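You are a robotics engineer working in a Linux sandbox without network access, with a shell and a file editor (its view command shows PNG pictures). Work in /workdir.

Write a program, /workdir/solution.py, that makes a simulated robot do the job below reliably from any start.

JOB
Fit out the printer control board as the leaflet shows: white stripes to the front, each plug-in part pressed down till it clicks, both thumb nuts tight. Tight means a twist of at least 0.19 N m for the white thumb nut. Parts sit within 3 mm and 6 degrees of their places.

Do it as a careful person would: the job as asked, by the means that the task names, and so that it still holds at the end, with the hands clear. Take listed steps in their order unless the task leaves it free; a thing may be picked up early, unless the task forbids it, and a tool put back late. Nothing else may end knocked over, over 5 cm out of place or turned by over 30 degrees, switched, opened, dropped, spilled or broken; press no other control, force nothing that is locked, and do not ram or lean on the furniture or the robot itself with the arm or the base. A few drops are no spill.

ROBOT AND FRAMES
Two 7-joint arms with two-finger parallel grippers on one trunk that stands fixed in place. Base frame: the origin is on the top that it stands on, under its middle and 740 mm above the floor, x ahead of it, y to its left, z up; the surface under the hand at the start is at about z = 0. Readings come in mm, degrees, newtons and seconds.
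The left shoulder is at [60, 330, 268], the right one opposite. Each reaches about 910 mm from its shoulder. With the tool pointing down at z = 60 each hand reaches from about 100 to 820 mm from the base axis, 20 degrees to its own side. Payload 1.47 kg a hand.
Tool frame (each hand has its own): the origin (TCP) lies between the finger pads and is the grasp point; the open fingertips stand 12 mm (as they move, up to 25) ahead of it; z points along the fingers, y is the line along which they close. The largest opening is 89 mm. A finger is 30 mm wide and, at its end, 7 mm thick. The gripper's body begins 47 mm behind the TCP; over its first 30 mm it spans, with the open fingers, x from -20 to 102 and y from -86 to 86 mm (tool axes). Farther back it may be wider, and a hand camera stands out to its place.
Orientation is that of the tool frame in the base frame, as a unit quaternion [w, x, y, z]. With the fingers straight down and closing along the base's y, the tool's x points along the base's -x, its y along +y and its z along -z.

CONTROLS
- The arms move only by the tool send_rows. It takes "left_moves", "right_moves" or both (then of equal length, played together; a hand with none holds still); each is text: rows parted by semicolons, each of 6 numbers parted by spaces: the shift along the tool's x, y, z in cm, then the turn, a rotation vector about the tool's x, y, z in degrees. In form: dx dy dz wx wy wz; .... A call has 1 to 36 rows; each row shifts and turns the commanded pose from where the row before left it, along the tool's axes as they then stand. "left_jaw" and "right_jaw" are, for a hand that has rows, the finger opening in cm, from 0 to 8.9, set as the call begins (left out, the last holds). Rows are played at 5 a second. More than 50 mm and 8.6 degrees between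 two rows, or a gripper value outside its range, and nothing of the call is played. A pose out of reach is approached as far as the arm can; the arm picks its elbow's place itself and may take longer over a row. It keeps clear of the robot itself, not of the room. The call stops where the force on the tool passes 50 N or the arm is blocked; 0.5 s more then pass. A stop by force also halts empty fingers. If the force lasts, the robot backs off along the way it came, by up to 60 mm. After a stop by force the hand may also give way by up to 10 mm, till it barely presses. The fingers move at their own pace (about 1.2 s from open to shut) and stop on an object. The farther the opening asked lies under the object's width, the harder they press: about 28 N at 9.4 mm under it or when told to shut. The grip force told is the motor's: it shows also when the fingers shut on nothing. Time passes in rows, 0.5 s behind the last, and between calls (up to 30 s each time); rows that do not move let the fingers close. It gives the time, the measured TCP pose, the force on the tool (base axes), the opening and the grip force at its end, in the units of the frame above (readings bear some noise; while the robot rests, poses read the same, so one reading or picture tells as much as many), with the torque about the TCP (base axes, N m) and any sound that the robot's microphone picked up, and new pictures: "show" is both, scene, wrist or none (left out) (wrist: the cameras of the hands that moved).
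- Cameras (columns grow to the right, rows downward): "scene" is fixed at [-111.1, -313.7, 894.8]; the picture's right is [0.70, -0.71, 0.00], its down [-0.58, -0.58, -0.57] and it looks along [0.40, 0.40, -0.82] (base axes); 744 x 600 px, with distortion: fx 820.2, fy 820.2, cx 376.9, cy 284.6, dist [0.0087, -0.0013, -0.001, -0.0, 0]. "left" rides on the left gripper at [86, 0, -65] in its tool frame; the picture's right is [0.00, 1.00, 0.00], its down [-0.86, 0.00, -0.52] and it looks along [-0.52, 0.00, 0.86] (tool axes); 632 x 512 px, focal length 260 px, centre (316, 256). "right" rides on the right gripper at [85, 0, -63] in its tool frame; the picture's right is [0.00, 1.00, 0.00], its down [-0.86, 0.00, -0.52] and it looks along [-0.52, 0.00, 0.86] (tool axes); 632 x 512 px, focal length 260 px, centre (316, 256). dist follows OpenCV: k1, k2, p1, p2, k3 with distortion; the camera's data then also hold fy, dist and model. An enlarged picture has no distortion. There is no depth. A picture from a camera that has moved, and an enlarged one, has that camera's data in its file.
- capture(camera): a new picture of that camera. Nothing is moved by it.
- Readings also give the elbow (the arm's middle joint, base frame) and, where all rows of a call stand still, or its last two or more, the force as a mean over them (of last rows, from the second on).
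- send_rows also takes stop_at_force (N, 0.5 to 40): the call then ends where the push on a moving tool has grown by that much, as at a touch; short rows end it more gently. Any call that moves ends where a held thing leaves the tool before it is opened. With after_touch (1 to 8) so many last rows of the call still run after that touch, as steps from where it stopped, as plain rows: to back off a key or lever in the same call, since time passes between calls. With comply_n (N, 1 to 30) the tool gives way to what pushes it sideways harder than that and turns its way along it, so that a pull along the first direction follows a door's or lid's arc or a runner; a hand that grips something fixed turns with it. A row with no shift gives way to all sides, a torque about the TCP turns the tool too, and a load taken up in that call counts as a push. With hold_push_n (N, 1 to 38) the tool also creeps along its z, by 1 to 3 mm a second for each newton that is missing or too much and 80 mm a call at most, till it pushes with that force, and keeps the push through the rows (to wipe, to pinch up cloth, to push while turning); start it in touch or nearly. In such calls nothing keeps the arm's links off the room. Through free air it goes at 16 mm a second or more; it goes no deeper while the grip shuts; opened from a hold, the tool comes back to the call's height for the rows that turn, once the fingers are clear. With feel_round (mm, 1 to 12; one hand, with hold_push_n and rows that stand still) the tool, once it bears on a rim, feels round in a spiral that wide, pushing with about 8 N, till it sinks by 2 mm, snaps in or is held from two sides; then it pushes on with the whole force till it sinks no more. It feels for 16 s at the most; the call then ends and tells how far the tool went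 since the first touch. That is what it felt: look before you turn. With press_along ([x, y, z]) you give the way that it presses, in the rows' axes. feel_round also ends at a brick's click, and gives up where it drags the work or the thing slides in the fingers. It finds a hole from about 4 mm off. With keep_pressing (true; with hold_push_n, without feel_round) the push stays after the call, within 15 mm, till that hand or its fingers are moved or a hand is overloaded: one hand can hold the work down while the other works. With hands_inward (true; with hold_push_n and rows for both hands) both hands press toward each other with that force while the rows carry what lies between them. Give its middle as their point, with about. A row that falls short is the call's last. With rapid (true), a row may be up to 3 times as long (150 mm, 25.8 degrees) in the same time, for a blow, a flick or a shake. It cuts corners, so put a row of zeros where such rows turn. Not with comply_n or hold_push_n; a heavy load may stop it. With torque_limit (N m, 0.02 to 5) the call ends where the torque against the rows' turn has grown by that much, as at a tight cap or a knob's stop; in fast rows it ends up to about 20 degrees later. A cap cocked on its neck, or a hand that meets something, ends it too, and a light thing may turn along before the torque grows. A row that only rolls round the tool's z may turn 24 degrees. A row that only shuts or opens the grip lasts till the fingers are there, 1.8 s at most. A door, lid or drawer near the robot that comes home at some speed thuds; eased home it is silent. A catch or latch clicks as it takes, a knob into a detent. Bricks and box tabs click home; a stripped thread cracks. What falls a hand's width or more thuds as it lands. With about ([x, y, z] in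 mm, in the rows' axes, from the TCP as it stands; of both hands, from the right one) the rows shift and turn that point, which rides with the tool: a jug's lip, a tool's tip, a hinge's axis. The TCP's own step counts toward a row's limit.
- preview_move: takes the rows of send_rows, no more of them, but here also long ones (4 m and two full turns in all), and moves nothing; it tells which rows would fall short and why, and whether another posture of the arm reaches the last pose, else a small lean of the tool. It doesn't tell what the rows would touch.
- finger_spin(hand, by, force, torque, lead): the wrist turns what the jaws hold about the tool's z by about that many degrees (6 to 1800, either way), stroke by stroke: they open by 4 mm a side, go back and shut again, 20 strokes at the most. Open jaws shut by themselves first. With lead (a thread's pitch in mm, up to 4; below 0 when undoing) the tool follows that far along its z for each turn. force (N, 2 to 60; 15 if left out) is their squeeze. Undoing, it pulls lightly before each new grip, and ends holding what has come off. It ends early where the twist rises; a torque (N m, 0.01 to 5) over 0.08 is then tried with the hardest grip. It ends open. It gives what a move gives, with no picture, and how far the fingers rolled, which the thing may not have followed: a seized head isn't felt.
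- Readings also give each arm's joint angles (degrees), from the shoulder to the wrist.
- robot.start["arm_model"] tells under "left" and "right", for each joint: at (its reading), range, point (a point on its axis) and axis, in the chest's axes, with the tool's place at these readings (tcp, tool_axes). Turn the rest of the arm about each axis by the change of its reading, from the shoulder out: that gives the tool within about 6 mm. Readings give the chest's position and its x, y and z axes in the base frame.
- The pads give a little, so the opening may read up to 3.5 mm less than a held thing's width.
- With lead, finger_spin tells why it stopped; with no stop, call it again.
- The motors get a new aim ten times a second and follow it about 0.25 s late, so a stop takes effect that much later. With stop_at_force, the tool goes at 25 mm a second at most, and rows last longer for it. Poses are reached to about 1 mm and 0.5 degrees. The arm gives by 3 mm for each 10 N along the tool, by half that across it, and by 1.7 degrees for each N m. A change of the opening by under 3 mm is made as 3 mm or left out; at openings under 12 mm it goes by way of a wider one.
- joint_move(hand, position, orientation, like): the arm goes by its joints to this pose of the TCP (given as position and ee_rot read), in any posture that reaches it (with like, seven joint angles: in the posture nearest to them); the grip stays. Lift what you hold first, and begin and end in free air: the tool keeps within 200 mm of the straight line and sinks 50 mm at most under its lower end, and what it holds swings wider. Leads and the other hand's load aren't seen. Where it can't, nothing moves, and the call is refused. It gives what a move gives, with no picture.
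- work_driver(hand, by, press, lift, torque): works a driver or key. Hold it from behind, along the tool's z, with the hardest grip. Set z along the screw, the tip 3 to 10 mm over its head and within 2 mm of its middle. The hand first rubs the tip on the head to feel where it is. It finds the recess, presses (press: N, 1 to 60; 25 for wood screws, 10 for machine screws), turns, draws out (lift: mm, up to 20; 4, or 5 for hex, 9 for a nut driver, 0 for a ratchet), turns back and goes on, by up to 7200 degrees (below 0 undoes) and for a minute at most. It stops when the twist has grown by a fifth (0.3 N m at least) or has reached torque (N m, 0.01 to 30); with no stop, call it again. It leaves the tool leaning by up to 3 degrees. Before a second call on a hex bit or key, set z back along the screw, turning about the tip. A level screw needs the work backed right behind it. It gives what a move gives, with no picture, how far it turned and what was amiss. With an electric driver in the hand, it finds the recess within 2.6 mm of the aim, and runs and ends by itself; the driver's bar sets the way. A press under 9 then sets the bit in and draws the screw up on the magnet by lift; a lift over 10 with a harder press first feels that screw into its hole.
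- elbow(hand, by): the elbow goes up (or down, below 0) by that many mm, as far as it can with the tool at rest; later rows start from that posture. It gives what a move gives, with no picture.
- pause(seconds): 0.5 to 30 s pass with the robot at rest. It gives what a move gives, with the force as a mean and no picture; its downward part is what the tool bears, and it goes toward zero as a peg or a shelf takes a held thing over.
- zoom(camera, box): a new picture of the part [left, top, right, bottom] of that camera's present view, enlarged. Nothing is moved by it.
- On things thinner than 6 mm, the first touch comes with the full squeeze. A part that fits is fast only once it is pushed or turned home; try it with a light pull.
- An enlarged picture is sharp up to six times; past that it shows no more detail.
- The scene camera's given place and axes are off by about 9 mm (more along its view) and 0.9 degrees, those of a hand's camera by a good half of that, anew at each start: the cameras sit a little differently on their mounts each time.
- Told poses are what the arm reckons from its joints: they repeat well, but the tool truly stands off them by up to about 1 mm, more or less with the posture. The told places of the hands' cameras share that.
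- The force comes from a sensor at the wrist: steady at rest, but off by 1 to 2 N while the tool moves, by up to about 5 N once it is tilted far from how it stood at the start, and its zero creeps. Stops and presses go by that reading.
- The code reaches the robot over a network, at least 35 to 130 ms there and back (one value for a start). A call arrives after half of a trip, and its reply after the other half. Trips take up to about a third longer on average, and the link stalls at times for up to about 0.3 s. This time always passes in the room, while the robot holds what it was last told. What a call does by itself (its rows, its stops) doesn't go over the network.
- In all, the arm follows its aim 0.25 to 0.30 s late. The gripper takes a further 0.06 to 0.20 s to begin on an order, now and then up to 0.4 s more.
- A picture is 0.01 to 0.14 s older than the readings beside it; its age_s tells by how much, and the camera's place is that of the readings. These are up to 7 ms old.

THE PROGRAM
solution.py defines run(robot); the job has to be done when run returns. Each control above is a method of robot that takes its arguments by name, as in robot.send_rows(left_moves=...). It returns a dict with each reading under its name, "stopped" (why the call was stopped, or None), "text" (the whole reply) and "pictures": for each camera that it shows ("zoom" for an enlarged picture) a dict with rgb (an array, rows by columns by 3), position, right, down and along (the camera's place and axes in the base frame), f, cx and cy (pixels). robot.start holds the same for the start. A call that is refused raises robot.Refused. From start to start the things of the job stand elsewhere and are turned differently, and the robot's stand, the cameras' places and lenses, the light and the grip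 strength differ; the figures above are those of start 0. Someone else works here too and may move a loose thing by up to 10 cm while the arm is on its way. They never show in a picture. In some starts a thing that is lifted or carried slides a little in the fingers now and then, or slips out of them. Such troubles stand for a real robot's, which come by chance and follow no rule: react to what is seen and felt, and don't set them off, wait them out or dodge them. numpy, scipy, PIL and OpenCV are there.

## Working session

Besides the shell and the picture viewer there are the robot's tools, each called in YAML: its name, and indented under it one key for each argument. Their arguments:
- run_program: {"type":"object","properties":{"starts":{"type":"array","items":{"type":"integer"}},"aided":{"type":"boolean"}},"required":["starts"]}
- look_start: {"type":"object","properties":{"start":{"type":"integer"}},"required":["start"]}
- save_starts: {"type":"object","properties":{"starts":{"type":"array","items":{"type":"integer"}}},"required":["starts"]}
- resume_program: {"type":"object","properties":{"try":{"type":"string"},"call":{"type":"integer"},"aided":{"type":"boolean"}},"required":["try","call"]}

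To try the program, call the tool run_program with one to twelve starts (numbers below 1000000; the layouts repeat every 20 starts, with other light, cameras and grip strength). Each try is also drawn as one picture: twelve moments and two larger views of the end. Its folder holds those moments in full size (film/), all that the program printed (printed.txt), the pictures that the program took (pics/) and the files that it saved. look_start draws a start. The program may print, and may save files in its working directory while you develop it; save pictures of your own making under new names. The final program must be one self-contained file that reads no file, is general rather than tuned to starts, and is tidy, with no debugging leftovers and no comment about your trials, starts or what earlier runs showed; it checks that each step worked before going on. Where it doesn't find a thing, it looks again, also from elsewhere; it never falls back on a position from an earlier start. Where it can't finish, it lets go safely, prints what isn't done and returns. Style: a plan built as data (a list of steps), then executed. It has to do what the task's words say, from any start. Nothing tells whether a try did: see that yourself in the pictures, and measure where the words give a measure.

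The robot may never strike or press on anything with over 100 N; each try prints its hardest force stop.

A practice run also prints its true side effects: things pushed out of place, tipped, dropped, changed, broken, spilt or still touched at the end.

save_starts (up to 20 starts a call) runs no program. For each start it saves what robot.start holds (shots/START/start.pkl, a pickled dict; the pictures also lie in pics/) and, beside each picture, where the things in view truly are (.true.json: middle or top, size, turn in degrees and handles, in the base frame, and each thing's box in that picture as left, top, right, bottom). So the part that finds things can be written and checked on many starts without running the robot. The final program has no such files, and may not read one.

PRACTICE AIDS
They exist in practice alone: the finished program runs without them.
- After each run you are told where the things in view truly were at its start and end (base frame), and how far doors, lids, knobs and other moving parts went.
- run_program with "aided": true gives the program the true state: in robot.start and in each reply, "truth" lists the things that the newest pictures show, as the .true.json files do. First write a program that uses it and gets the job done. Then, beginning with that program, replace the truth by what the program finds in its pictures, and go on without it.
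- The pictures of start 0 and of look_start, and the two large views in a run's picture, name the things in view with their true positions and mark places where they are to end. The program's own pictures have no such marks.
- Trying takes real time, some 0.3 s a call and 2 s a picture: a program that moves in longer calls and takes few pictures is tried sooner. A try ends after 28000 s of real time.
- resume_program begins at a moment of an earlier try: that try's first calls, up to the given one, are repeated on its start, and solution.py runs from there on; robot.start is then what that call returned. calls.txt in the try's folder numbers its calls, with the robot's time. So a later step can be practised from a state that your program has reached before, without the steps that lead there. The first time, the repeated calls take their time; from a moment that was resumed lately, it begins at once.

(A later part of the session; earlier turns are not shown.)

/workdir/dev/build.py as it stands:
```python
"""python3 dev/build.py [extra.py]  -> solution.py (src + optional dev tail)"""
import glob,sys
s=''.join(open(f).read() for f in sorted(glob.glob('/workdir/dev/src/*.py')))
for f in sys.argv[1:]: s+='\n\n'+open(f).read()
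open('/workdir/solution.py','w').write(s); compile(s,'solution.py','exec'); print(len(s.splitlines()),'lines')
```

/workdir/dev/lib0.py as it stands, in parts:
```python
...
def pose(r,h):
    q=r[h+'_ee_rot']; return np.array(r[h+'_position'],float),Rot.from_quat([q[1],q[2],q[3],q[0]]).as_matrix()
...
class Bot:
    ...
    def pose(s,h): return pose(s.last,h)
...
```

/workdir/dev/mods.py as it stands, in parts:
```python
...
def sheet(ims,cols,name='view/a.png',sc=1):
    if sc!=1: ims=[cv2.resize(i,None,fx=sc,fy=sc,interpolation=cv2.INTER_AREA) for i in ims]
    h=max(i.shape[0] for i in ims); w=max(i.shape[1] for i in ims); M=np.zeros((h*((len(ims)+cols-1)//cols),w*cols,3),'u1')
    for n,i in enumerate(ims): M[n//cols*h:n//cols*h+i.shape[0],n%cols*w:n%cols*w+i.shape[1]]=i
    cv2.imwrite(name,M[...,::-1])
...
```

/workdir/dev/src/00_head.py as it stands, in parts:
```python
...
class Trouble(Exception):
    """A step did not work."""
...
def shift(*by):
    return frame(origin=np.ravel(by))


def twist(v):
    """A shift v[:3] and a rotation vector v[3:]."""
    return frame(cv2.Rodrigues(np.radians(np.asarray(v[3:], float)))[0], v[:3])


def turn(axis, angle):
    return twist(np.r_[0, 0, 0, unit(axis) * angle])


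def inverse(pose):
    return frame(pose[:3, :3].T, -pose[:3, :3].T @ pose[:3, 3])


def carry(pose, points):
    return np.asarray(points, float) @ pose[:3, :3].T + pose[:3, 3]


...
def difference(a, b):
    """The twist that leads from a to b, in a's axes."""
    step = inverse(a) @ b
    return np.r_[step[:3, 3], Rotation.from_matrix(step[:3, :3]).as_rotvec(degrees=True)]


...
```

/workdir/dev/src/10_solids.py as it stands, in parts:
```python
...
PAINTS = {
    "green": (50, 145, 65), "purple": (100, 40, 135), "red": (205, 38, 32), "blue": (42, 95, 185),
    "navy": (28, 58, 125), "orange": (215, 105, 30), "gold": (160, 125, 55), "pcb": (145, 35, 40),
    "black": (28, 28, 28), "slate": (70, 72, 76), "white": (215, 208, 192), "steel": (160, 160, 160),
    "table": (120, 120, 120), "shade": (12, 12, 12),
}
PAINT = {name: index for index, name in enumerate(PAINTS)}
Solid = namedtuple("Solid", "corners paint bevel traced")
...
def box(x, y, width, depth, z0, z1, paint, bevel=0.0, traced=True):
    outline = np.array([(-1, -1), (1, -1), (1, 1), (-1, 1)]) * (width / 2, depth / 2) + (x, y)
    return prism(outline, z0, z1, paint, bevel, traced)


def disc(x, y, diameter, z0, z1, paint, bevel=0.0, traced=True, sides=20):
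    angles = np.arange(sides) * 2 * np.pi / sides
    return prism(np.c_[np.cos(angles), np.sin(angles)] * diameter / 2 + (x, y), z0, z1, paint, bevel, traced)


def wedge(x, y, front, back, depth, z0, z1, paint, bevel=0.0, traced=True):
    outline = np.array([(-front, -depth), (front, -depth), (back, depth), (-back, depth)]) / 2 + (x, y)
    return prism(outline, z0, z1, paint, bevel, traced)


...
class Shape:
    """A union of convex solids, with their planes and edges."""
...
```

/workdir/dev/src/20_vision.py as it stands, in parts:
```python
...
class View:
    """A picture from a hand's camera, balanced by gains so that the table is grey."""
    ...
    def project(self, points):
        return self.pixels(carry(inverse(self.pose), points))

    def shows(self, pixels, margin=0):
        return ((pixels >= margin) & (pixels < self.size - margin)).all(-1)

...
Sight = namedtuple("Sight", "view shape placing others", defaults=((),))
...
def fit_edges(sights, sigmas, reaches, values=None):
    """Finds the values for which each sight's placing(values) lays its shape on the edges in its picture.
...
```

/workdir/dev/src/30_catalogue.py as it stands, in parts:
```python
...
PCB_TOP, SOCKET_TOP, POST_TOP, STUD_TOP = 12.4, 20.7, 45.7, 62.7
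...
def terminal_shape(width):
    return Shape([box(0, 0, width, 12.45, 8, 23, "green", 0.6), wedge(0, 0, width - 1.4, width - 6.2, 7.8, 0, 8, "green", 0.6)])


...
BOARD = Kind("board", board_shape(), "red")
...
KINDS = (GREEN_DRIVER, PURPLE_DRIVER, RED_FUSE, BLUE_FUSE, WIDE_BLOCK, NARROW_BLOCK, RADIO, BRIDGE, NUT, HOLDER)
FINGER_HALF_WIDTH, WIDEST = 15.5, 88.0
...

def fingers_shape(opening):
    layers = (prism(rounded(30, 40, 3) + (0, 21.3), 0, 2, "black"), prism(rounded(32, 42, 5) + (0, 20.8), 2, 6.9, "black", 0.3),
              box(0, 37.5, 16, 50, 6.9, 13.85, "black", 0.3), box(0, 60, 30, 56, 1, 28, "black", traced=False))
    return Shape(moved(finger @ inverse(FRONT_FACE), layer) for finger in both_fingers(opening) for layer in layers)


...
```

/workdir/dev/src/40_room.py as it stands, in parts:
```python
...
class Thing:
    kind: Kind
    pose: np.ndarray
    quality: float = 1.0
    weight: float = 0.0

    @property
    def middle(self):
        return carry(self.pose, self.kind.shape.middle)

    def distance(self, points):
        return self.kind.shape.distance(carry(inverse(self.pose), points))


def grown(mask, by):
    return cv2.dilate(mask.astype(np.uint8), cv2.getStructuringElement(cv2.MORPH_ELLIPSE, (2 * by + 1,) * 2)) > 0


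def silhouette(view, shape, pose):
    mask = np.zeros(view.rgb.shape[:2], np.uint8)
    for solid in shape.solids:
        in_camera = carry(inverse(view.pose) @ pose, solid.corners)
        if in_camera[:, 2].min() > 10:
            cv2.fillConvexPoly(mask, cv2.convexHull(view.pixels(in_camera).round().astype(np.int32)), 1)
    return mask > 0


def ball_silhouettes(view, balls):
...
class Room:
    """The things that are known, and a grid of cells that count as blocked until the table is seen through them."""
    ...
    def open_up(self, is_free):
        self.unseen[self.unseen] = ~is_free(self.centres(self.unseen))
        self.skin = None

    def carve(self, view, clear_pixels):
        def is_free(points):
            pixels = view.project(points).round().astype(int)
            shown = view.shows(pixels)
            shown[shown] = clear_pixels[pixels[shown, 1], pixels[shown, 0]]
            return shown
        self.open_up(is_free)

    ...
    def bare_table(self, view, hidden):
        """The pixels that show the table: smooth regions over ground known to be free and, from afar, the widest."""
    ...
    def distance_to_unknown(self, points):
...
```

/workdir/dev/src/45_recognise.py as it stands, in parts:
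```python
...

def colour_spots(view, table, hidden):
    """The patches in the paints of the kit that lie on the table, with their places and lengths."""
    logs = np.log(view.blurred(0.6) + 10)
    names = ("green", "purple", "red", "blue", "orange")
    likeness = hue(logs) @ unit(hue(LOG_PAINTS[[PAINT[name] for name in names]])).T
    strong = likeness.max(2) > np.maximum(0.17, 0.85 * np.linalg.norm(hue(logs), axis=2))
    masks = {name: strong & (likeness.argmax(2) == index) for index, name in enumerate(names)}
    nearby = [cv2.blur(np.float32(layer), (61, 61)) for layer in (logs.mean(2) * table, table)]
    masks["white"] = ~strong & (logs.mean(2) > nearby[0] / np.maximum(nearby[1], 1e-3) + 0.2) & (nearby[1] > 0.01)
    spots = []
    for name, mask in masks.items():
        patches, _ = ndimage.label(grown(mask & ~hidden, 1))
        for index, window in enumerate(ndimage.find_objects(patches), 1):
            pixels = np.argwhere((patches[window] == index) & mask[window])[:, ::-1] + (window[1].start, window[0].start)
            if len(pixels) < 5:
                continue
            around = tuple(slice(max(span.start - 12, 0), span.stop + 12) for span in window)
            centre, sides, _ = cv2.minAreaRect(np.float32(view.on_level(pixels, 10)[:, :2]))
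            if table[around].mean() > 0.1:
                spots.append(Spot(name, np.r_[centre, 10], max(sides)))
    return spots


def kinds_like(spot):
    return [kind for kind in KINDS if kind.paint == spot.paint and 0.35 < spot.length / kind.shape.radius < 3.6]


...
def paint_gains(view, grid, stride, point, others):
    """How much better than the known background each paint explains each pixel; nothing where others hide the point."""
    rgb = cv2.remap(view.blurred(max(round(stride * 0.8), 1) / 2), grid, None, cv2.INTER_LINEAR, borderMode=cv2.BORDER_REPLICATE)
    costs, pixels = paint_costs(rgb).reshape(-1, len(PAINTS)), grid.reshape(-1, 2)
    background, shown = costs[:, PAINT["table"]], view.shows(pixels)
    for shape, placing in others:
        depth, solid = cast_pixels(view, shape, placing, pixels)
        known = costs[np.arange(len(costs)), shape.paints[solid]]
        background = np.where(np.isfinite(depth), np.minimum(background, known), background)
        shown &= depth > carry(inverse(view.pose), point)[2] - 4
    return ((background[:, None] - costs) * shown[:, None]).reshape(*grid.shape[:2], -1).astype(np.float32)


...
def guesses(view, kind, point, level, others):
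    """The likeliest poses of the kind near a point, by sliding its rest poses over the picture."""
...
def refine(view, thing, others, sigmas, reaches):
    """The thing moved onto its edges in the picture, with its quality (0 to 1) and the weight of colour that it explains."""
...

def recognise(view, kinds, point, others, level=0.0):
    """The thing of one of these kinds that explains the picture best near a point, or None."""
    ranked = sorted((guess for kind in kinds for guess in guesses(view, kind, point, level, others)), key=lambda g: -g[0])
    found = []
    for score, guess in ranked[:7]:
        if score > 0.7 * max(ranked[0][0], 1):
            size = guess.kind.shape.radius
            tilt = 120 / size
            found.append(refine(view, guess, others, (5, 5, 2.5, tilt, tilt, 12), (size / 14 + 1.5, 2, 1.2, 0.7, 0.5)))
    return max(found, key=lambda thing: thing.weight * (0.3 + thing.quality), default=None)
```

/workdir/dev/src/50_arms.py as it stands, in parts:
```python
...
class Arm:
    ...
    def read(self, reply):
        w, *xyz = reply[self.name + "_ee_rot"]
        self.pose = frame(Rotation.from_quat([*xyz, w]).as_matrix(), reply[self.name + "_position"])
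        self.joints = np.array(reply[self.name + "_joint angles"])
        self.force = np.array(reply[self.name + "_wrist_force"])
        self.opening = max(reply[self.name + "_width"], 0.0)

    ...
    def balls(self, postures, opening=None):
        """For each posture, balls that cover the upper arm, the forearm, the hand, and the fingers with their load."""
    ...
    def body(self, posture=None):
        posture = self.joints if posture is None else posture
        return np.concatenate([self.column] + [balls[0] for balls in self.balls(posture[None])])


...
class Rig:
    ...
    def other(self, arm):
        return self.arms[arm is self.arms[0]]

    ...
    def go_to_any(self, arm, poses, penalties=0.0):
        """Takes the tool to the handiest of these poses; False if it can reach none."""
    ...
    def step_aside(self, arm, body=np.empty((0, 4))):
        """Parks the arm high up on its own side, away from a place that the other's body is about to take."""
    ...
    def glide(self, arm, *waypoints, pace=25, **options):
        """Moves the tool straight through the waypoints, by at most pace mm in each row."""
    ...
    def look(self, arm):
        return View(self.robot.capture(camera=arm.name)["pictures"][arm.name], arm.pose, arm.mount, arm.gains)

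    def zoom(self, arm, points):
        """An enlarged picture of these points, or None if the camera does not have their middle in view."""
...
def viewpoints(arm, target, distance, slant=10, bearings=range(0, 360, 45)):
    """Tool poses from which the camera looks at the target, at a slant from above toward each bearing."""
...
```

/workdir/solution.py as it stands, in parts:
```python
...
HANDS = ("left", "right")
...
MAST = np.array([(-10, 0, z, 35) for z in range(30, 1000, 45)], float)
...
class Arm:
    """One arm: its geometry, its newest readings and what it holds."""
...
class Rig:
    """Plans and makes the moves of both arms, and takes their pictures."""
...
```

View /workdir/view/a.png

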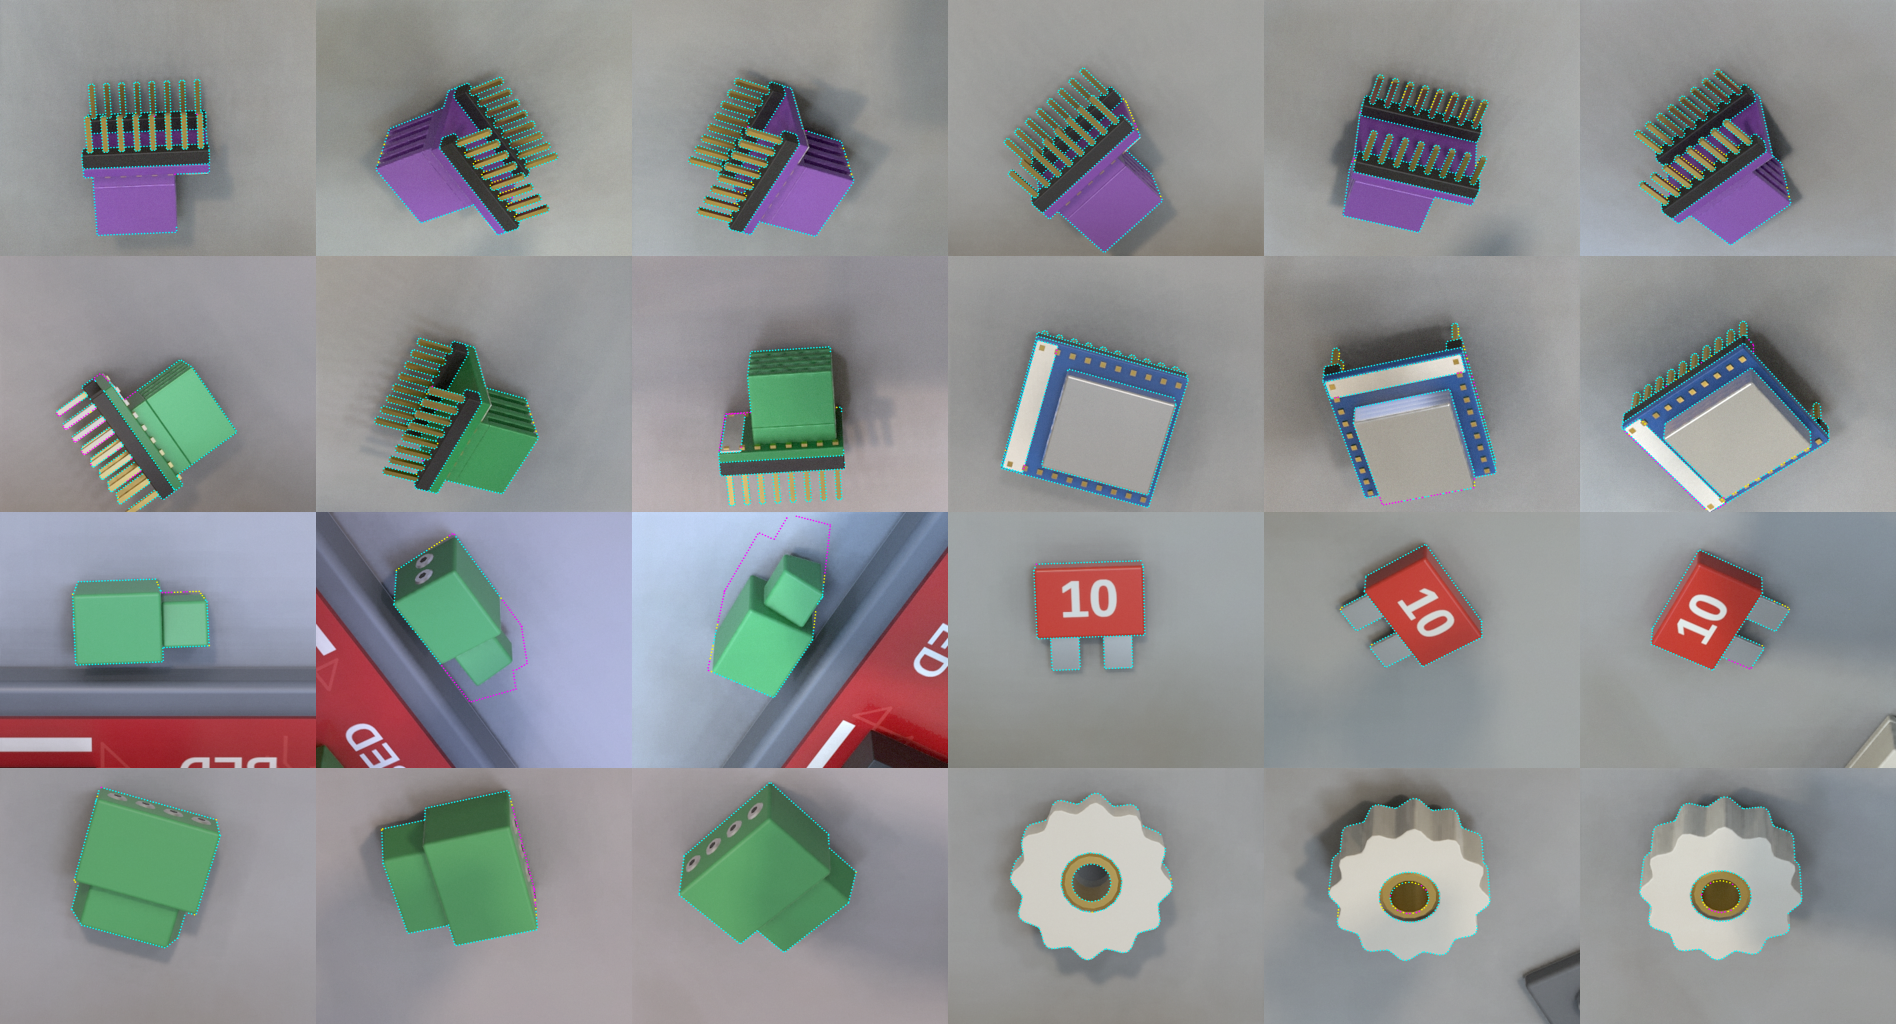

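```bash
cd /workdir && python3 - <<'EOF'
p='dev/src/45_recognise.py'; s=open(p).read()
s=s.replace('background, shown = costs[:, PAINT["table"]], view.shows(pixels)','background, shown = np.minimum(costs[:, PAINT["table"]], 2.5), view.shows(pixels)')
a=s.index('def recognise')
s=s[:a]+'''def settled(view, thing):
    """The thing slid along the line of sight till it lies on the table, if it is about there or under it."""
    lowest = carry(thing.pose, thing.kind.shape.corners)[:, 2].min()
    if lowest < 3:
        sight = thing.middle - view.pose[:3, 3]
        thing.pose = shift(-sight * lowest / sight[2]) @ thing.pose
        thing.quality /= max(1, -lowest / 3)
    return thing


def recognise(view, kinds, point, others, levels=(0,)):
    """The thing of one of these kinds that explains the picture best near a point, or None."""
    ranked = [sorted(guesses(view, kind, point, level, others), key=lambda guess: -guess[0])[:4]
              for kind in kinds for level in levels]
    best, found = max((group[0][0] for group in ranked), default=0), []
    for score, guess in itertools.chain(*ranked):
        if score > 0.7 * max(best, 1):
            size = guess.kind.shape.radius
            sigmas, reaches = (5, 5, 2.5, 120 / size, 120 / size, 12), (size / 14 + 1.5, 2, 1.2, 0.7, 0.5)
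            found.append(settled(view, refine(view, guess, others, sigmas, reaches)))
    return max(found, key=lambda thing: thing.weight * (0.3 + thing.quality), default=None)
'''
s=s.replace('''def colour_spots(view, table, hidden):
    """The patches in the paints of the kit that lie on the table, with their places and lengths."""''','''def paint_masks(view, table):
    """The pixels in each of the paints by which things are spotted."""''')
s=s.replace('''    spots = []
    for name, mask in masks.items():
        patches, _ = ndimage.label(grown(mask & ~hidden, 1))''','''    return masks


def spots_in(view, masks, ground):
    """The patches of these masks that border on the ground, with their places and lengths."""
    spots = []
    for name, mask in masks.items():
        patches, _ = ndimage.label(grown(mask, 1))''')
s=s.replace("if table[around].mean() > 0.1:","if ground[around].mean() > 0.1:")
open(p,'w').write(s)
p='dev/src/40_room.py'; s=open(p).read()
s=s.replace('''def silhouette(view, shape, pose):
    mask = np.zeros(view.rgb.shape[:2], np.uint8)
    for solid in shape.solids:''','''def silhouette(view, solids, pose):
    mask = np.zeros(view.rgb.shape[:2], np.uint8)
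    for solid in solids:''')
s=s.replace("    weight: float = 0.0\n","    weight: float = 0.0\n    fixed: bool = False\n")
open(p,'w').write(s)
p='dev/src/30_catalogue.py'; s=open(p).read()
s=s.replace('''    return Shape([box(0, 0, width, 12.45, 8, 23, "green", 0.6), wedge(0, 0, width - 1.4, width - 6.2, 7.8, 0, 8, "green", 0.6)])''','''    poles = round(width / 5.5)
    screws = [disc(5.08 * (i - (poles - 1) / 2), 0, 3.6, 23, 23.3, "steel", traced=False, sides=8) for i in range(poles)]
    return Shape([box(0, 0, width, 12.45, 8, 23, "green", 0.6),
                  wedge(0, 0, width - 1.4, width - 6.2, 7.8, 0, 8, "green", 0.6), *screws])''')
open(p,'w').write(s)
EOF
cat > dev/src/60_lookout.py <<'EOF'


# ---------------------------------------------------------------- looking round

STATIONS = ((400, 100), (130, 130), (230, 340), (400, 380))
GOOD_QUALITY = 0.45


def cube_round(point, half_side):
    return np.array(list(itertools.product((-1, 1), repeat=3))) * half_side + point


def finger_sight(view, opening, mount_for):
    return Sight(view, fingers_shape(opening), lambda values: inverse(mount_for(values)))


def mount_from_fingers(arm, view):
    """The camera's mount, from where the open fingers show in its picture."""
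    sight = finger_sight(view, arm.opening, lambda values: arm.mount @ twist(values))
    fits = [fit_edges([sight], (8, 8, 8, 0.1, 0.1, 0.3), (12, 8, 5, 3, 2, 1, 0.7), (0, y, z, 0, 0, 0))
            for y, z in ((0, 0), (7, 0), (-7, 0), (0, 12), (0, -12))]
    best = max(fits, key=lambda fit: fit.support)
    return arm.mount @ twist(best.values * (best.support > 0.4))


class Lookout:
    """Keeps the room's list of things true to what the hands' cameras see."""

    def __init__(self, rig):
        self.rig, self.room = rig, rig.room
        self.board = None
        self.strangers = []
        fixed = np.concatenate([MAST[:8]] + [arm.column for arm in rig.arms])
        self.room.open_up(lambda points: np.any([np.linalg.norm(points - b[:3], axis=1) < b[3] + 45 for b in fixed], axis=0))

    def others(self, arm, view, point, without=()):
        """The known shapes that may hide a point or show behind it, each with its placing in the view."""
        near = [(thing.kind.shape, thing.pose) for thing in self.room.things
                if thing not in without and thing.distance(point[None])[0] < 50]
        near += [(fingers_shape(hand.opening), hand.pose) for hand in self.rig.arms
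                 if hand is arm or np.linalg.norm(hand.pose[:3, 3] - point) < 100]
        return [(shape, inverse(view.pose) @ pose) for shape, pose in near]

    def wide_view(self, arm):
        """A picture, the pixels that the robot hides, and those that show the table. It sets the colour balance."""
        view = self.rig.look(arm)
        upper, _, hand, _ = arm.balls(arm.joints[None])
        hidden = ball_silhouettes(view, np.r_[MAST, arm.column, upper[0], self.rig.other(arm).body()])
        hidden |= grown(silhouette(view, fingers_shape(arm.opening).solids, arm.pose), 5)
        hidden[int(view.project(carry(arm.pose, (22, 0, -32)))[1]):] = True
        table = self.room.bare_table(view, hidden)
        if table.mean() > 0.05:
            change = 120 / np.median(view.rgb[table], axis=0)
            arm.gains, view.rgb, view.blurs = arm.gains * change, view.rgb * change, {}
        return view, hidden, table

    def study(self, arm, kinds, point, without=()):
        """The thing of one of these kinds at a point, from an enlarged picture; None if there is none."""
        view = self.rig.zoom(arm, cube_round(point, max(kind.shape.radius for kind in kinds) * 0.7 + 10))
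        if view is None:
            return None
        on_board = self.board and self.board.distance(np.array([[*point[:2], 5]]))[0] < -4
        levels = (0, PCB_TOP, SOCKET_TOP) if on_board else (0,)
        thing = recognise(view, kinds, point, self.others(arm, view, point, without), levels)
        return thing if thing and thing.quality > GOOD_QUALITY else None

    def scan(self, arm, centre=None, radius=0):
        """Takes in all that the camera sees, and studies anew the things within a radius of the centre."""
        view, hidden, table = self.wide_view(arm)
        things, seen = self.room.things, []
        for thing in [thing for thing in things if not thing.fixed]:
            outline = silhouette(view, thing.kind.shape.solids, thing.pose)
            if outline.sum() < 20 or not view.shows(view.project(thing.middle), 10) or hidden[outline].mean() > 0.3:
                continue
            if table[outline].mean() > 0.5:
                things.remove(thing)
            elif radius and thing.distance(centre[None])[0] < radius:
                kinds = [kind for kind in KINDS if kind.paint == thing.kind.paint
                         and 0.5 < kind.shape.radius / thing.kind.shape.radius < 2]
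                again = self.study(arm, kinds, thing.middle, without=[thing])
                if again:
                    thing.kind, thing.pose, thing.quality = again.kind, again.pose, again.quality
                    seen.append(thing)
        masks, board = paint_masks(view, table), silhouette(view, BOARD.shape.solids, self.board.pose)
        sockets = [solid for solid in BOARD.shape.solids if solid.paint == PAINT["green"]]
        masks["green"] &= ~grown(silhouette(view, sockets, self.board.pose), 3)
        masks["red"] &= ~grown(board, 2)
        tried = [] if radius else list(self.strangers)
        while True:
            known = np.any([silhouette(view, thing.kind.shape.solids, thing.pose) for thing in things
                            if thing is not self.board] + [hidden], axis=0)
            spots = spots_in(view, {name: mask & ~grown(known, 3) for name, mask in masks.items()}, table | board)
            spots = [spot for spot in spots if kinds_like(spot) and np.linalg.norm(spot.point - view.pose[:3, 3]) < 620
                     and all(np.linalg.norm(spot.point - point) > 8 for point in tried)]
            if not spots:
                break
            spot = min(spots, key=lambda spot: np.linalg.norm(spot.point - view.pose[:3, 3]))
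            tried.append(spot.point)
            thing = self.study(arm, kinds_like(spot), spot.point)
            if thing and all(other.distance(thing.middle[None])[0] > 1 for other in things):
                things.append(thing)
                seen.append(thing)
        outlines = np.any([silhouette(view, thing.kind.shape.solids, thing.pose) for thing in things], axis=0)
        self.room.carve(view, (table | grown(outlines, 7)) & ~hidden)
        return seen

    def tour(self, offset=(0, 0)):
        """Takes each camera over its half of the table, and yields its arm at each station."""
        for arm in self.rig.arms:
            self.rig.step_aside(self.rig.other(arm))
            for x, y in np.add(STATIONS, offset):
                if self.rig.go_to_any(arm, viewpoints(arm, np.array([x, y * np.sign(arm.points[0, 1]), 0]), 470)):
                    yield arm

    def find_board(self):
        for arm in itertools.chain(self.rig.arms, self.tour(), self.tour((-40, -60))):
            view, hidden, table = self.wide_view(arm)
            self.room.carve(view, table)
            for spot in spots_in(view, {"red": grown(paint_masks(view, table)["red"] & ~hidden, 3)}, table):
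                board = 130 < spot.length < 210 and self.study(arm, [BOARD], spot.point)
                if board:
                    board.fixed = True
                    return board
        raise Trouble("the board is nowhere to be seen")

    def calibrate(self):
        """Finds the board, and how the cameras truly sit, from pictures of the board and of the fingers."""
        rig, arms = self.rig, self.rig.arms
        for arm in arms:
            rig.glide(arm, shift(0, 0, max(400 - arm.pose[2, 3], 0)) @ arm.pose, pace=45, opening=WIDEST)
            arm.mount = mount_from_fingers(arm, rig.look(arm))
        self.board = board = self.find_board()
        self.room.things.append(board)
        sights, sigmas = [], [3, 3, 3, 0.6, 0.6, 0.6] * 2 + [10, 10, 1, 0.1, 0.1, 3]

        def add_sights(arm, first):
            def mount_for(values):
                return arm.mount @ twist(values[6 * arms.index(arm):][:6])
            view = rig.zoom(arm, carry(board.pose, BOARD.shape.corners[:8]))
            sights.append(finger_sight(rig.look(arm), arm.opening, mount_for))
            sights.append(Sight(view, BOARD.shape, lambda values: inverse(
                shift(values[first:first + 3]) @ view.tool @ mount_for(values)) @ board.pose @ twist(values[12:18])))
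            sigmas.extend([0.3] * 3)

        for arm in arms:
            rig.step_aside(rig.other(arm))
            for bearing in (-80, 0, 80):
                if rig.go_to_any(arm, viewpoints(arm, board.middle, 450, 20, (bearing - 20, bearing, bearing + 20))):
                    add_sights(arm, len(sigmas))
        fit = fit_edges(sights, sigmas, (6, 4, 2.5, 1.5, 1, 0.7))
        if fit.support < 0.4:
            raise Trouble("the cameras could not be calibrated on the board")
        for index, arm in enumerate(arms):
            arm.mount = arm.mount @ twist(fit.values[6 * index:][:6])
        board.pose = board.pose @ twist(fit.values[12:18])

    def survey(self, offset=(0, 0)):
        for arm in self.tour(offset):
            self.scan(arm)
EOF
sed -i 's/^def fingers_shape(opening):/@functools.lru_cache(64)\ndef fingers_shape(opening):/' dev/src/30_catalogue.py
cat > dev/t1.py <<'EOF'
import sys; sys.path.insert(0,'dev')
from mods import *
for s in range(20):
    d=pickle.load(open(f'shots/{s}/start.pkl','rb')); o=[]
    for h in HANDS:
        arm=Arm(h,d); t=time.time(); sight = finger_sight(arm.wide, arm.opening, lambda values: arm.mount @ twist(values))
        fits = [fit_edges([sight], (8, 8, 8, 0.1, 0.1, 0.3), (12, 8, 5, 3, 2, 1, 0.7), (0, y, z, 0, 0, 0)) for y, z in ((0, 0), (7, 0), (-7, 0), (0, 12), (0, -12))]
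        b=max(fits,key=lambda f:f.support); o.append(f"{b.values[:3].round(1)} {[int(f.support*100) for f in fits]}")
    print(s,*o)
print(time.time()-t)
EOF
python3 dev/t1.py
```

```text
0 [ 0.9 -4.8 -0.6] [93, 93, 93, 93, 93] [  2.5   3.3 -13.3] [95, 95, 95, 95, 95]
1 [-1.5 -4.6  7.6] [91, 91, 91, 91, 91] [ 1.6 -3.6  0.8] [92, 92, 92, 92, 92]
2 [ 7.5 -2.8  3.6] [86, 87, 87, 86, 87] [-2.3  2.7  2.5] [91, 91, 91, 91, 91]
3 [0.9 1.1 0.5] [92, 92, 92, 92, 92] [ 2.5 -0.3 -6.7] [84, 84, 84, 84, 84]
4 [ 3.   2.1 -4.6] [91, 91, 91, 91, 91] [-2.8  2.8  1.8] [90, 90, 90, 90, 90]
5 [ 3.4  3.1 -7.6] [90, 90, 90, 90, 90] [ -1.3   0.8 -10.8] [93, 93, 93, 93, 93]
6 [-1.3  1.   4.4] [70, 70, 70, 70, 70] [-1.5 -4.9 -8.6] [85, 85, 85, 85, 85]
7 [ 0.2  0.4 -8.8] [89, 89, 89, 89, 89] [1.9 1.  2.9] [91, 91, 91, 91, 91]
8 [ 0.3 -1.  -2.6] [96, 96, 96, 96, 96] [-4.3  1.   8.1] [92, 92, 92, 92, 92]
9 [-2.3  1.6 -6.4] [86, 86, 86, 86, 86] [0.  1.9 2.2] [94, 94, 94, 94, 94]
10 [0.5 1.4 5.2] [93, 93, 93, 93, 93] [-2.7 -1.3  4.9] [95, 95, 95, 95, 95]
11 [ 0.2 -1.7 -8.1] [91, 91, 91, 91, 91] [ 2.8 -2.1  2.2] [93, 93, 93, 93, 93]
12 [ 1.3  4.4 -2.1] [92, 92, 92, 92, 92] [-1.5 -0.8  2. ] [79, 79, 79, 79, 80]
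13 [-2.6 -4.3  2.6] [83, 83, 83, 83, 83] [ 1.8  2.2 -6.4] [94, 94, 94, 94, 94]
14 [-0.8  2.3 -7.8] [90, 90, 90, 90, 90] [-0.4 -0.8 -5.3] [91, 91, 91, 90, 91]
15 [ 0.7  4.2 17. ] [89, 89, 89, 89, 89] [ 0.3 -0.2 -2.3] [93, 93, 93, 93, 93]
16 [0.7 1.1 7.4] [91, 91, 91, 91, 91] [-1.7 -1.  -1.2] [91, 91, 91, 91, 91]
17 [-1.1  1.3  1.9] [94, 94, 94, 94, 94] [ 4.1 -5.5  8.1] [90, 90, 90, 90, 90]
18 [ 2.8 -3.5  5.7] [95, 95, 95, 95, 95] [-3.5  0.5  4.8] [94, 93, 93, 94, 94]
19 [  1.    0.6 -15.6] [95, 95, 95, 95, 95] [ 3.4 -0.1  1.4] [84, 83, 83, 83, 83]
0.06590104103088379
```

```bash
cd /workdir && ls runs/007_start4 runs/007_start4/pics | head -30; python3 - <<'EOF'
p='dev/src/60_lookout.py'; s=open(p).read()
a=s.index('    fits = [fit_edges([sight], (8'); b=s.index('class Lookout')
s=s[:a]+'''    fit = fit_edges([sight], (8, 8, 8, 0.1, 0.1, 0.3), (15, 12, 8, 5, 3, 2, 1, 0.7))
    return arm.mount @ twist(fit.values * (fit.support > 0.4))


'''+s[b:]
open(p,'w').write(s)
EOF
cat > dev/x_debug.py <<'EOF'
import pickle as _pk, time as _tm, os as _os, traceback as _tb
np.set_printoptions(precision=2,suppress=True,linewidth=200)
_LOG=open('log.txt','w',buffering=1); _N=[0,0.0,0]; _os.makedirs('dump',exist_ok=True)
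def log(*a): print(f'[{_N[0]} {_N[1]:.0f}s]',*a,file=_LOG)
def _plain(o):
    if isinstance(o,View): return ('View',cv2.imencode('.png',np.clip(o.rgb*.8+.5,0,255).astype('u1'))[1],o.focal,o.centre,o.tool,o.pose)
    if isinstance(o,Kind): return ('Kind',o.name)
    if isinstance(o,Thing): return ('Thing',o.kind.name,o.pose,o.quality,o.fixed)
    if isinstance(o,Shape): return ('Shape',[tuple(s) for s in o.solids])
    if isinstance(o,(list,tuple)): return [_plain(x) for x in o]
    if isinstance(o,dict): return {k:_plain(v) for k,v in o.items()}
    return o
def dump(tag,*o):
    _N[2]+=1; n=f'{_N[2]:03d}_{tag}'; _pk.dump(_plain(o),open(f'dump/{n}.pkl','wb')); return n
def _th(t): return 'None' if t is None else f'{t.kind.name} {t.middle.round(1)} up{t.pose[2,:3]} q{t.quality:.2f}'
_recognise=recognise
def recognise(view,kinds,point,others,*a,**k):
    t=_recognise(view,kinds,point,others,*a,**k); log('  rec',dump('rec',view,t,others,kinds,point,a),point[:2].round(),'->',_th(t)); return t
_call=Rig.call
def call(self,control,**k):
    r=_call(self,control,**k); _N[0]+=1; _N[1]=r['clock']
    extra=[l for l in r['text'].split('\n') if l and not l.startswith(('left_','right_','chest','clock'))]
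    if extra or r['stopped']: log('    reply',control,r['stopped'],'|',' / '.join(extra)[:400])
    return r
Rig.call=call
_init=Trouble.__init__
def _tinit(self,*a): _init(self,*a); log('TROUBLE',*a)
Trouble.__init__=_tinit
def dump_room(rig): _pk.dump((np.packbits(rig.room.unseen),_plain(rig.room.things),[a.mount for a in rig.arms]),open('room.pkl','wb'))
EOF
cat >> dev/mods.py <<'EOF'
KN={k.name:k for k in (*KINDS,BOARD)}
def unplain(o):
    if isinstance(o,tuple):
        if o[0]=='View':
            v=View(dict(rgb=cv2.imdecode(o[1],1),f=o[2],cx=o[3][0]+.5,cy=o[3][1]+.5),o[4],inverse(o[4])@o[5],1.25); return v
        if o[0]=='Kind': return KN[o[1]]
        if o[0]=='Thing': return Thing(KN[o[1]],o[2],o[3],fixed=o[4])
        if o[0]=='Shape': return Shape(Solid(*s) for s in o[1])
    if isinstance(o,list): return [unplain(x) for x in o]
    if isinstance(o,dict): return {k:unplain(v) for k,v in o.items()}
    return o
def load(f): return unplain(pickle.load(open(f,'rb')))
def truth(s):
    T={}
    for c in ('scene','left','right'):
        for t in json.load(open(f'/workdir/shots/{s%20}/pics/000_{c}.true.json'))['things']: T[(t['name'],tuple(t['centre']))]=t
    return list(T.values())
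def th(t): return 'None' if t is None else f'{t.kind.name} {t.middle.round(1)} up{t.pose[2,:3]} q{t.quality:.2f}'
def room_of(d):
    u,things,m=pickle.load(open(d+'/room.pkl','rb')); r=Room(); r.unseen=np.unpackbits(u)[:r.unseen.size].reshape(r.unseen.shape)>0; r.things=unplain(things); return r,m
def room_map(r,k=3):
    r.distance_to_unknown(np.zeros((1,3))); H=(r.blocked*(np.arange(r.COUNTS[2])+1)).max(2)*6
    im=cv2.applyColorMap((H*255//300).astype('u1'),cv2.COLORMAP_TURBO)[...,::-1].copy(); im[H==0]=200
    im=cv2.resize(im,None,fx=k,fy=k,interpolation=cv2.INTER_NEAREST)
    for t in r.things:
        p=((carry(t.pose,t.kind.shape.corners)-r.CORNER)/6+.5)[:,1::-1]*k; cv2.polylines(im,[cv2.convexHull(p.astype('i4'))],True,PAINTS[t.kind.paint],1)
    return im[::-1,::-1]
EOF
cat > dev/x_survey.py <<'EOF'
def run(robot):
    rig=Rig(robot); eyes=Lookout(rig); m0=[a.mount for a in rig.arms]
    try:
        eyes.calibrate(); log('board',difference(shift(0,0,0)@turn(Z,-90),eyes.board.pose),[difference(m,a.mount) for m,a in zip(m0,rig.arms)],_tm.process_time())
        eyes.survey()
    finally: dump_room(rig)
    log('cpu',_tm.process_time())
    a=rig.arms[0]
    if rig.go_to_any(a,viewpoints(a,eyes.board.pose[:3,3]+[270,0,130],430,55,(0,))): dump('leaflet',rig.zoom(a,eyes.board.pose[:3,3]+[[200,-190,0],[200,190,0],[340,-190,266],[340,190,266]]))
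EOF
cat > dev/chk_survey.py <<'EOF'
import sys; sys.path.insert(0,'dev')
from mods import *
ims=[]
for d in sorted(glob.glob(f'runs/{sys.argv[1]}_start*')):
    s=int(d.split('start')[1]); r,m=room_of(d); T=truth(s); o=[]; E=[]
    for t in r.things[1:]:
        b=min(T,key=lambda u:np.linalg.norm(u['centre']-t.middle)); e=t.middle-b['centre']
        if np.linalg.norm(e)>3 or not all(w in b['name'] for w in t.kind.name.split()) or t.quality<.6: o.append(f"{th(t)} vs {b['name']} {e.round(1)}")
        else: E.append(e)
    print(s,len(r.things)-1,'things; rms',np.sqrt(np.mean(np.square(E),0)),[l.strip()[-150:] for l in open(d+'/log.txt') if 'board [' in l and 'rec' not in l or 'cpu' in l or 'TROUBLE' in l],*o,sep='\n   ' if o else ' ')
    ims.append(room_map(r))
sheet(ims,3)
EOF
python3 dev/build.py dev/x_debug.py dev/x_survey.py
```

```text
runs/007_start4:
calls.txt
film
film.png
log.pkl
pics
printed.txt
solution.py

runs/007_start4/pics:
000_left.json
000_left.png
000_right.json
000_right.png
000_scene.json
000_scene.png
004_zoom.json
004_zoom.png
007_left.json
007_left.png
009_left.json
009_left.png
011_left.json
011_left.png
014_left.json
014_left.png
016_zoom.json
016_zoom.png
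018_right.json
018_right.png
1276 lines
```

run_program:
  starts: [4,15,18]

```text
start 4: the program ran to its end; ended at 95 s after 145 calls; force stops 0; side effects: none; picture: runs/008_start4/film.png
truly, at the start (base frame, mm): orange fan bridge middle [427.0, -14.0, 8.0], turned -89.0 degrees; green motor driver middle [215.0, 229.0, 7.0], turned 81.0 degrees; green motor driver middle [151.0, 320.0, 7.0], turned 166.0 degrees; green motor driver middle [197.0, 412.0, 7.0], turned 125.0 degrees; purple motor driver middle [235.0, 142.0, 8.0], turned 48.0 degrees; purple motor driver middle [273.0, 332.0, 7.0], turned 3.0 degrees; blue radio module middle [417.0, 263.0, 7.0], turned 129.0 degrees; red fuse middle [140.0, -88.0, 3.0], turned -29.0 degrees; blue fuse middle [177.0, -159.0, 3.0], turned 103.0 degrees; wide terminal block middle [125.0, 82.0, 6.0], turned 162.0 degrees; narrow terminal block middle [212.0, -10.0, 6.0], turned 60.0 degrees; white thumb nut middle [330.0, -103.0, 8.0], turned 10.0 degrees; white thumb nut middle [426.0, -174.0, 8.0], turned -86.0 degrees; leaflet middle [584.0, 80.0, 133.0], turned -90.0 degrees; teal filament spool middle [315.0, 435.0, 84.0], turned 0.0 degrees; grey spool chock middle [315.0, 435.0, 11.0], turned -90.0 degrees
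truly, at the end (base frame, mm): orange fan bridge middle [427.0, -14.0, 8.0], turned -89.0 degrees; green motor driver middle [215.0, 229.0, 7.0], turned 81.0 degrees; green motor driver middle [151.0, 320.0, 7.0], turned 166.0 degrees; green motor driver middle [197.0, 412.0, 7.0], turned 125.0 degrees; purple motor driver middle [235.0, 142.0, 8.0], turned 48.0 degrees; purple motor driver middle [273.0, 332.0, 7.0], turned 3.0 degrees; blue radio module middle [417.0, 263.0, 7.0], turned 129.0 degrees; red fuse middle [140.0, -88.0, 3.0], turned -29.0 degrees; blue fuse middle [177.0, -159.0, 3.0], turned 103.0 degrees; wide terminal block middle [125.0, 82.0, 6.0], turned 162.0 degrees; narrow terminal block middle [212.0, -10.0, 6.0], turned 60.0 degrees; white thumb nut middle [330.0, -103.0, 8.0], turned 10.0 degrees; white thumb nut middle [426.0, -174.0, 8.0], turned -86.0 degrees; leaflet middle [534.0, -500.0, 133.0], turned -90.0 degrees; small white gear middle [281.0, -500.0, 67.0], turned 0.0 degrees; black thumb nut middle [240.0, -438.0, 64.0], turned -90.0 degrees

start 15: the program ran to its end; ended at 105 s after 159 calls; force stops 0; side effects: none; picture: runs/008_start15/film.png
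truly, at the start (base frame, mm): orange fan bridge middle [375.0, -20.0, 8.0], turned -90.0 degrees; green motor driver middle [180.0, 75.0, 7.0], turned 70.0 degrees; green motor driver middle [7.0, 90.0, 7.0], turned 123.0 degrees; green motor driver middle [319.0, 109.0, 7.0], turned -95.0 degrees; purple motor driver middle [323.0, 179.0, 7.0], turned 104.0 degrees; purple motor driver middle [315.0, 254.0, 7.0], turned 57.0 degrees; blue radio module middle [378.0, 245.0, 7.0], turned 168.0 degrees; red fuse middle [267.0, -190.0, 3.0], turned -15.0 degrees; blue fuse middle [137.0, -135.0, 3.0], turned -3.0 degrees; wide terminal block middle [395.0, -170.0, 6.0], turned -48.0 degrees; narrow terminal block middle [262.0, -289.0, 6.0], turned -69.0 degrees; white thumb nut middle [324.0, -157.0, 8.0], turned -82.0 degrees; white thumb nut middle [313.0, -240.0, 8.0], turned -105.0 degrees; teal filament spool middle [265.0, 335.0, 84.0], turned 0.0 degrees; leaflet middle [534.0, -20.0, 133.0], turned -90.0 degrees; white plug holder middle [190.0, -220.0, 5.0], turned -90.0 degrees
truly, at the end (base frame, mm): orange fan bridge middle [375.0, -20.0, 8.0], turned -90.0 degrees; green motor driver middle [180.0, 75.0, 7.0], turned 70.0 degrees; green motor driver middle [7.0, 90.0, 7.0], turned 123.0 degrees; green motor driver middle [319.0, 109.0, 7.0], turned -95.0 degrees; purple motor driver middle [323.0, 179.0, 7.0], turned 104.0 degrees; purple motor driver middle [315.0, 254.0, 7.0], turned 57.0 degrees; blue radio module middle [378.0, 245.0, 7.0], turned 168.0 degrees; red fuse middle [267.0, -190.0, 3.0], turned -15.0 degrees; blue fuse middle [137.0, -135.0, 3.0], turned -3.0 degrees; wide terminal block middle [395.0, -170.0, 6.0], turned -48.0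 degrees; narrow terminal block middle [262.0, -289.0, 6.0], turned -69.0 degrees; white thumb nut middle [324.0, -157.0, 8.0], turned -82.0 degrees; white thumb nut middle [313.0, -240.0, 8.0], turned -105.0 degrees; leaflet middle [534.0, -20.0, 133.0], turned -90.0 degrees; leaflet middle [484.0, -600.0, 133.0], turned -90.0 degrees; clogged drive shaft middle [205.0, -430.0, 39.0], turned -90.0 degrees

start 18: the program ran to its end; ended at 90 s after 138 calls; force stops 0; side effects: none; picture: runs/008_start18/film.png
truly, at the start (base frame, mm): orange fan bridge middle [468.0, 124.0, 8.0], turned -86.0 degrees; green motor driver middle [282.0, 179.0, 7.0], turned 97.0 degrees; green motor driver middle [371.0, 308.0, 7.0], turned -25.0 degrees; green motor driver middle [212.0, 127.0, 7.0], turned 57.0 degrees; purple motor driver middle [240.0, 65.0, 7.0], turned 173.0 degrees; purple motor driver middle [440.0, 267.0, 7.0], turned 154.0 degrees; blue radio module middle [142.0, 97.0, 7.0], turned -23.0 degrees; red fuse middle [471.0, -42.0, 3.0], turned -84.0 degrees; blue fuse middle [500.0, -153.0, 3.0], turned -152.0 degrees; wide terminal block middle [367.0, -38.0, 10.0], turned 50.0 degrees; narrow terminal block middle [262.0, 128.0, 6.0], turned 26.0 degrees; white thumb nut middle [371.0, -95.0, 8.0], turned -110.0 degrees; white thumb nut middle [425.0, -159.0, 8.0], turned -81.0 degrees; leaflet middle [621.0, 102.0, 133.0], turned -89.0 degrees; teal filament spool middle [365.0, 435.0, 84.0], turned 0.0 degrees; white plug holder middle [290.0, -120.0, 5.0], turned -90.0 degrees
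truly, at the end (base frame, mm): orange fan bridge middle [468.0, 124.0, 8.0], turned -86.0 degrees; green motor driver middle [282.0, 179.0, 7.0], turned 97.0 degrees; green motor driver middle [371.0, 308.0, 7.0], turned -25.0 degrees; green motor driver middle [212.0, 127.0, 7.0], turned 57.0 degrees; purple motor driver middle [240.0, 65.0, 7.0], turned 173.0 degrees; purple motor driver middle [440.0, 267.0, 7.0], turned 154.0 degrees; blue radio module middle [142.0, 97.0, 7.0], turned -23.0 degrees; red fuse middle [471.0, -42.0, 3.0], turned -84.0 degrees; blue fuse middle [500.0, -153.0, 3.0], turned -152.0 degrees; wide terminal block middle [367.0, -38.0, 10.0], turned 50.0 degrees; narrow terminal block middle [262.0, 128.0, 6.0], turned 26.0 degrees; white thumb nut middle [371.0, -95.0, 8.0], turned -110.0 degrees; white thumb nut middle [425.0, -159.0, 8.0], turned -81.0 degrees; black thumb nut middle [290.0, -438.0, 64.0], turned -90.0 degrees; small white gear middle [331.0, -500.0, 67.0], turned 0.0 degrees; big white gear middle [290.0, -500.0, 69.0], turned -90.0 degrees
```

```bash
cd /workdir && python3 dev/chk_survey.py 008; grep -c rec runs/008_start4/log.txt; grep rec runs/008_start4/log.txt | awk '{print $4,$5,$6,$7,$8,$9,$10,$NF}' | cut -c1-60 | paste - - - | head -24
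```

```text
15
   14
   things; rms
   [0.38 0.68 0.33]
   ['254.91  -0.34   0.37  -0.3   -0.08] [array([ 0.28,  4.86, 16.6 ,  0.55,  0.19,  0.15]), array([-1.3 , -0.36, -2.42, -0.04,  0.75, -0.11])] 4.408125556', '[27 97s] cpu 41.42997741']
   radio module [377.9 245.6   7.4] up[ 0.01 -0.01  1.  ] q0.50 vs blue radio module [-0.1  0.6  0.4]
   thumb nut [ 310.2 -243.7   13.3] up[-0.48 -0.72  0.5 ] q0.46 vs white thumb nut [-2.8 -3.7  5.3]
   green driver [ 7.2 90.5  7.3] up[ 0.98  0.   -0.2 ] q0.60 vs green motor driver [0.2 0.5 0.3]
   plug holder [ 188.6 -220.5    9. ] up[ 0.05 -0.02  1.  ] q0.47 vs white plug holder [-1.4 -0.5  4. ]
   narrow terminal block [ 259.3 -284.5   11.9] up[ 0.07  0.03 -1.  ] q0.86 vs narrow terminal block [-2.7  4.5  5.9]
18
   14
   things; rms
   [0.36 0.79 0.34]
   ['354.91  -0.33  -0.05  -0.03  -0.06] [array([ 2.12, -3.36,  5.56,  0.1 ,  0.25, -0.47]), array([-3.61,  0.07,  4.91, -0.25,  0.02, -0.47])] 3.003374837', '[24 84s] cpu 37.608240017']
   wide terminal block [367.9 -39.4   7.1] up[ 0.07 -1.   -0.02] q0.79 vs wide terminal block [ 0.9 -1.4 -2.9]
   purple driver [240.6  69.3   7.8] up[-0.98  0.05 -0.19] q0.52 vs purple motor driver [0.6 4.3 0.8]
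4
   13
   things; rms
   [0.55 0.4  0.4 ]
   ['305.14  -0.47  -0.04   0.01  -0.03] [array([ 2.25,  1.94, -4.77, -0.  ,  0.24, -0.45]), array([-2.71,  2.91,  1.69,  0.15, -0.04,  0.41])] 2.926808063', '[25 89s] cpu 37.3495651']
   thumb nut [ 328.3 -105.6   11. ] up[-0.36 -0.41  0.84] q0.55 vs white thumb nut [-1.7 -2.6  3. ]
   purple driver [234.8 141.5   7.6] up[ 1.    0.   -0.07] q0.55 vs purple motor driver [-0.2 -0.5 -0.4]
   plug holder [ 239.4 -118.1    7.6] up[0.02 0.03 1.  ] q0.47 vs blue fuse [62.4 40.9  4.6]
95
001_rec [305. 70.] -> board [304.3 79.4 q0.63	002_rec [427. -14.] -> fan bridge [427. q0.83	003_rec [334. 80.] -> plug holder [306.6 q0.00
004_rec [305. -34.] -> None   None	005_rec [276. 73.] -> fan bridge [278.6 q0.00	006_rec [259. 16.] -> None   None
007_rec [ 329. -105.] -> thumb nut q0.55	008_rec [309. 139.] -> thumb nut [321.2 q0.00	009_rec [212. -10.] -> narrow terminal block q0.85
010_rec [310. 192.] -> None   None	011_rec [ 426. -176.] -> thumb nut q0.74	012_rec [241. 143.] -> purple driver [234.8 q0.55
013_rec [ 240. -120.] -> plug holder q0.17	014_rec [415. 249.] -> blue fuse [420.3 q0.32	015_rec [426. 256.] -> blue fuse [420.5 q0.24
016_rec [425. 270.] -> None   None	017_rec [147. -81.] -> thumb nut [135.8 q0.01	018_rec [ 184. -156.] -> blue fuse q0.87
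019_rec [142. -90.] -> red fuse [140.4 q0.81	020_rec [126. 82.] -> wide terminal block q0.97	021_rec [279. 329.] -> purple driver [273.6 q0.87
022_rec [ 686. -253.] -> fan bridge q0.11	023_rec [216. 233.] -> green driver [214. q0.76	024_rec [-24. 326.] -> plug holder [ q0.07
025_rec [146. 322.] -> green driver [150.3 q0.70	026_rec [-22. 351.] -> thumb nut [-10. q0.24	027_rec [260. 19.] -> None   None
028_rec [281. 71.] -> None   None	029_rec [239. -56.] -> plug holder [ q0.47	030_rec [193. 417.] -> narrow terminal block q0.10
031_rec [195. 418.] -> green driver [196.2 q0.76	032_rec [311. 133.] -> None   None	033_rec [311. 107.] -> None   None
034_rec [408. 269.] -> blue fuse [410.7 q0.43	035_rec [280. 68.] -> None   None	036_rec [311. 79.] -> None   None
037_rec [425. 270.] -> None   None	038_rec [233. 537.] -> red fuse [234.5 q0.04	039_rec [311. 51.] -> None   None
040_rec [276. 537.] -> red fuse [277.7 q0.07	041_rec [260. 18.] -> None   None	042_rec [315. 543.] -> None   None
043_rec [301. 634.] -> thumb nut [305.8 q0.11	044_rec [416. 263.] -> thumb nut [415.3 q0.17	045_rec [305. 195.] -> None   None
046_rec [342. 78.] -> thumb nut [342.5 q0.20	047_rec [546. 480.] -> fan bridge [617.4 q0.03	048_rec [332. 529.] -> None   None
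049_rec [356. 537.] -> red fuse [356.2 q0.07	050_rec [343. 54.] -> thumb nut [342.4 q0.23	051_rec [302. 537.] -> None   None
052_rec [315. 542.] -> None   None	053_rec [275. 67.] -> fan bridge [296.2 q0.00	054_rec [273. 540.] -> None   None
055_rec [341. 22.] -> thumb nut [340.6 q0.04	056_rec [530. 558.] -> plug holder [551.5 q0.08	057_rec [683. 396.] -> fan bridge [700.5 q0.14
058_rec [259. 17.] -> None   None	059_rec [303. 640.] -> plug holder [281.3 q0.20	060_rec [306. -36.] -> None   None
061_rec [ 583. -326.] -> None  None	062_rec [ 686. -245.] -> None  None	063_rec [257. 9.] -> None   None
064_rec [ 269. -338.] -> red fuse q0.16	065_rec [ 257. -328.] -> None  None	066_rec [ 245. -316.] -> red fuse q0.19
067_rec [258. 25.] -> thumb nut [274. q0.00	068_rec [274. 76.] -> None   None	069_rec [ 196. -456.] -> thumb nut q0.06
070_rec [ 254. -328.] -> None  None	071_rec [312. 23.] -> thumb nut [324.4 q0.00	072_rec [312. 51.] -> None   None
```

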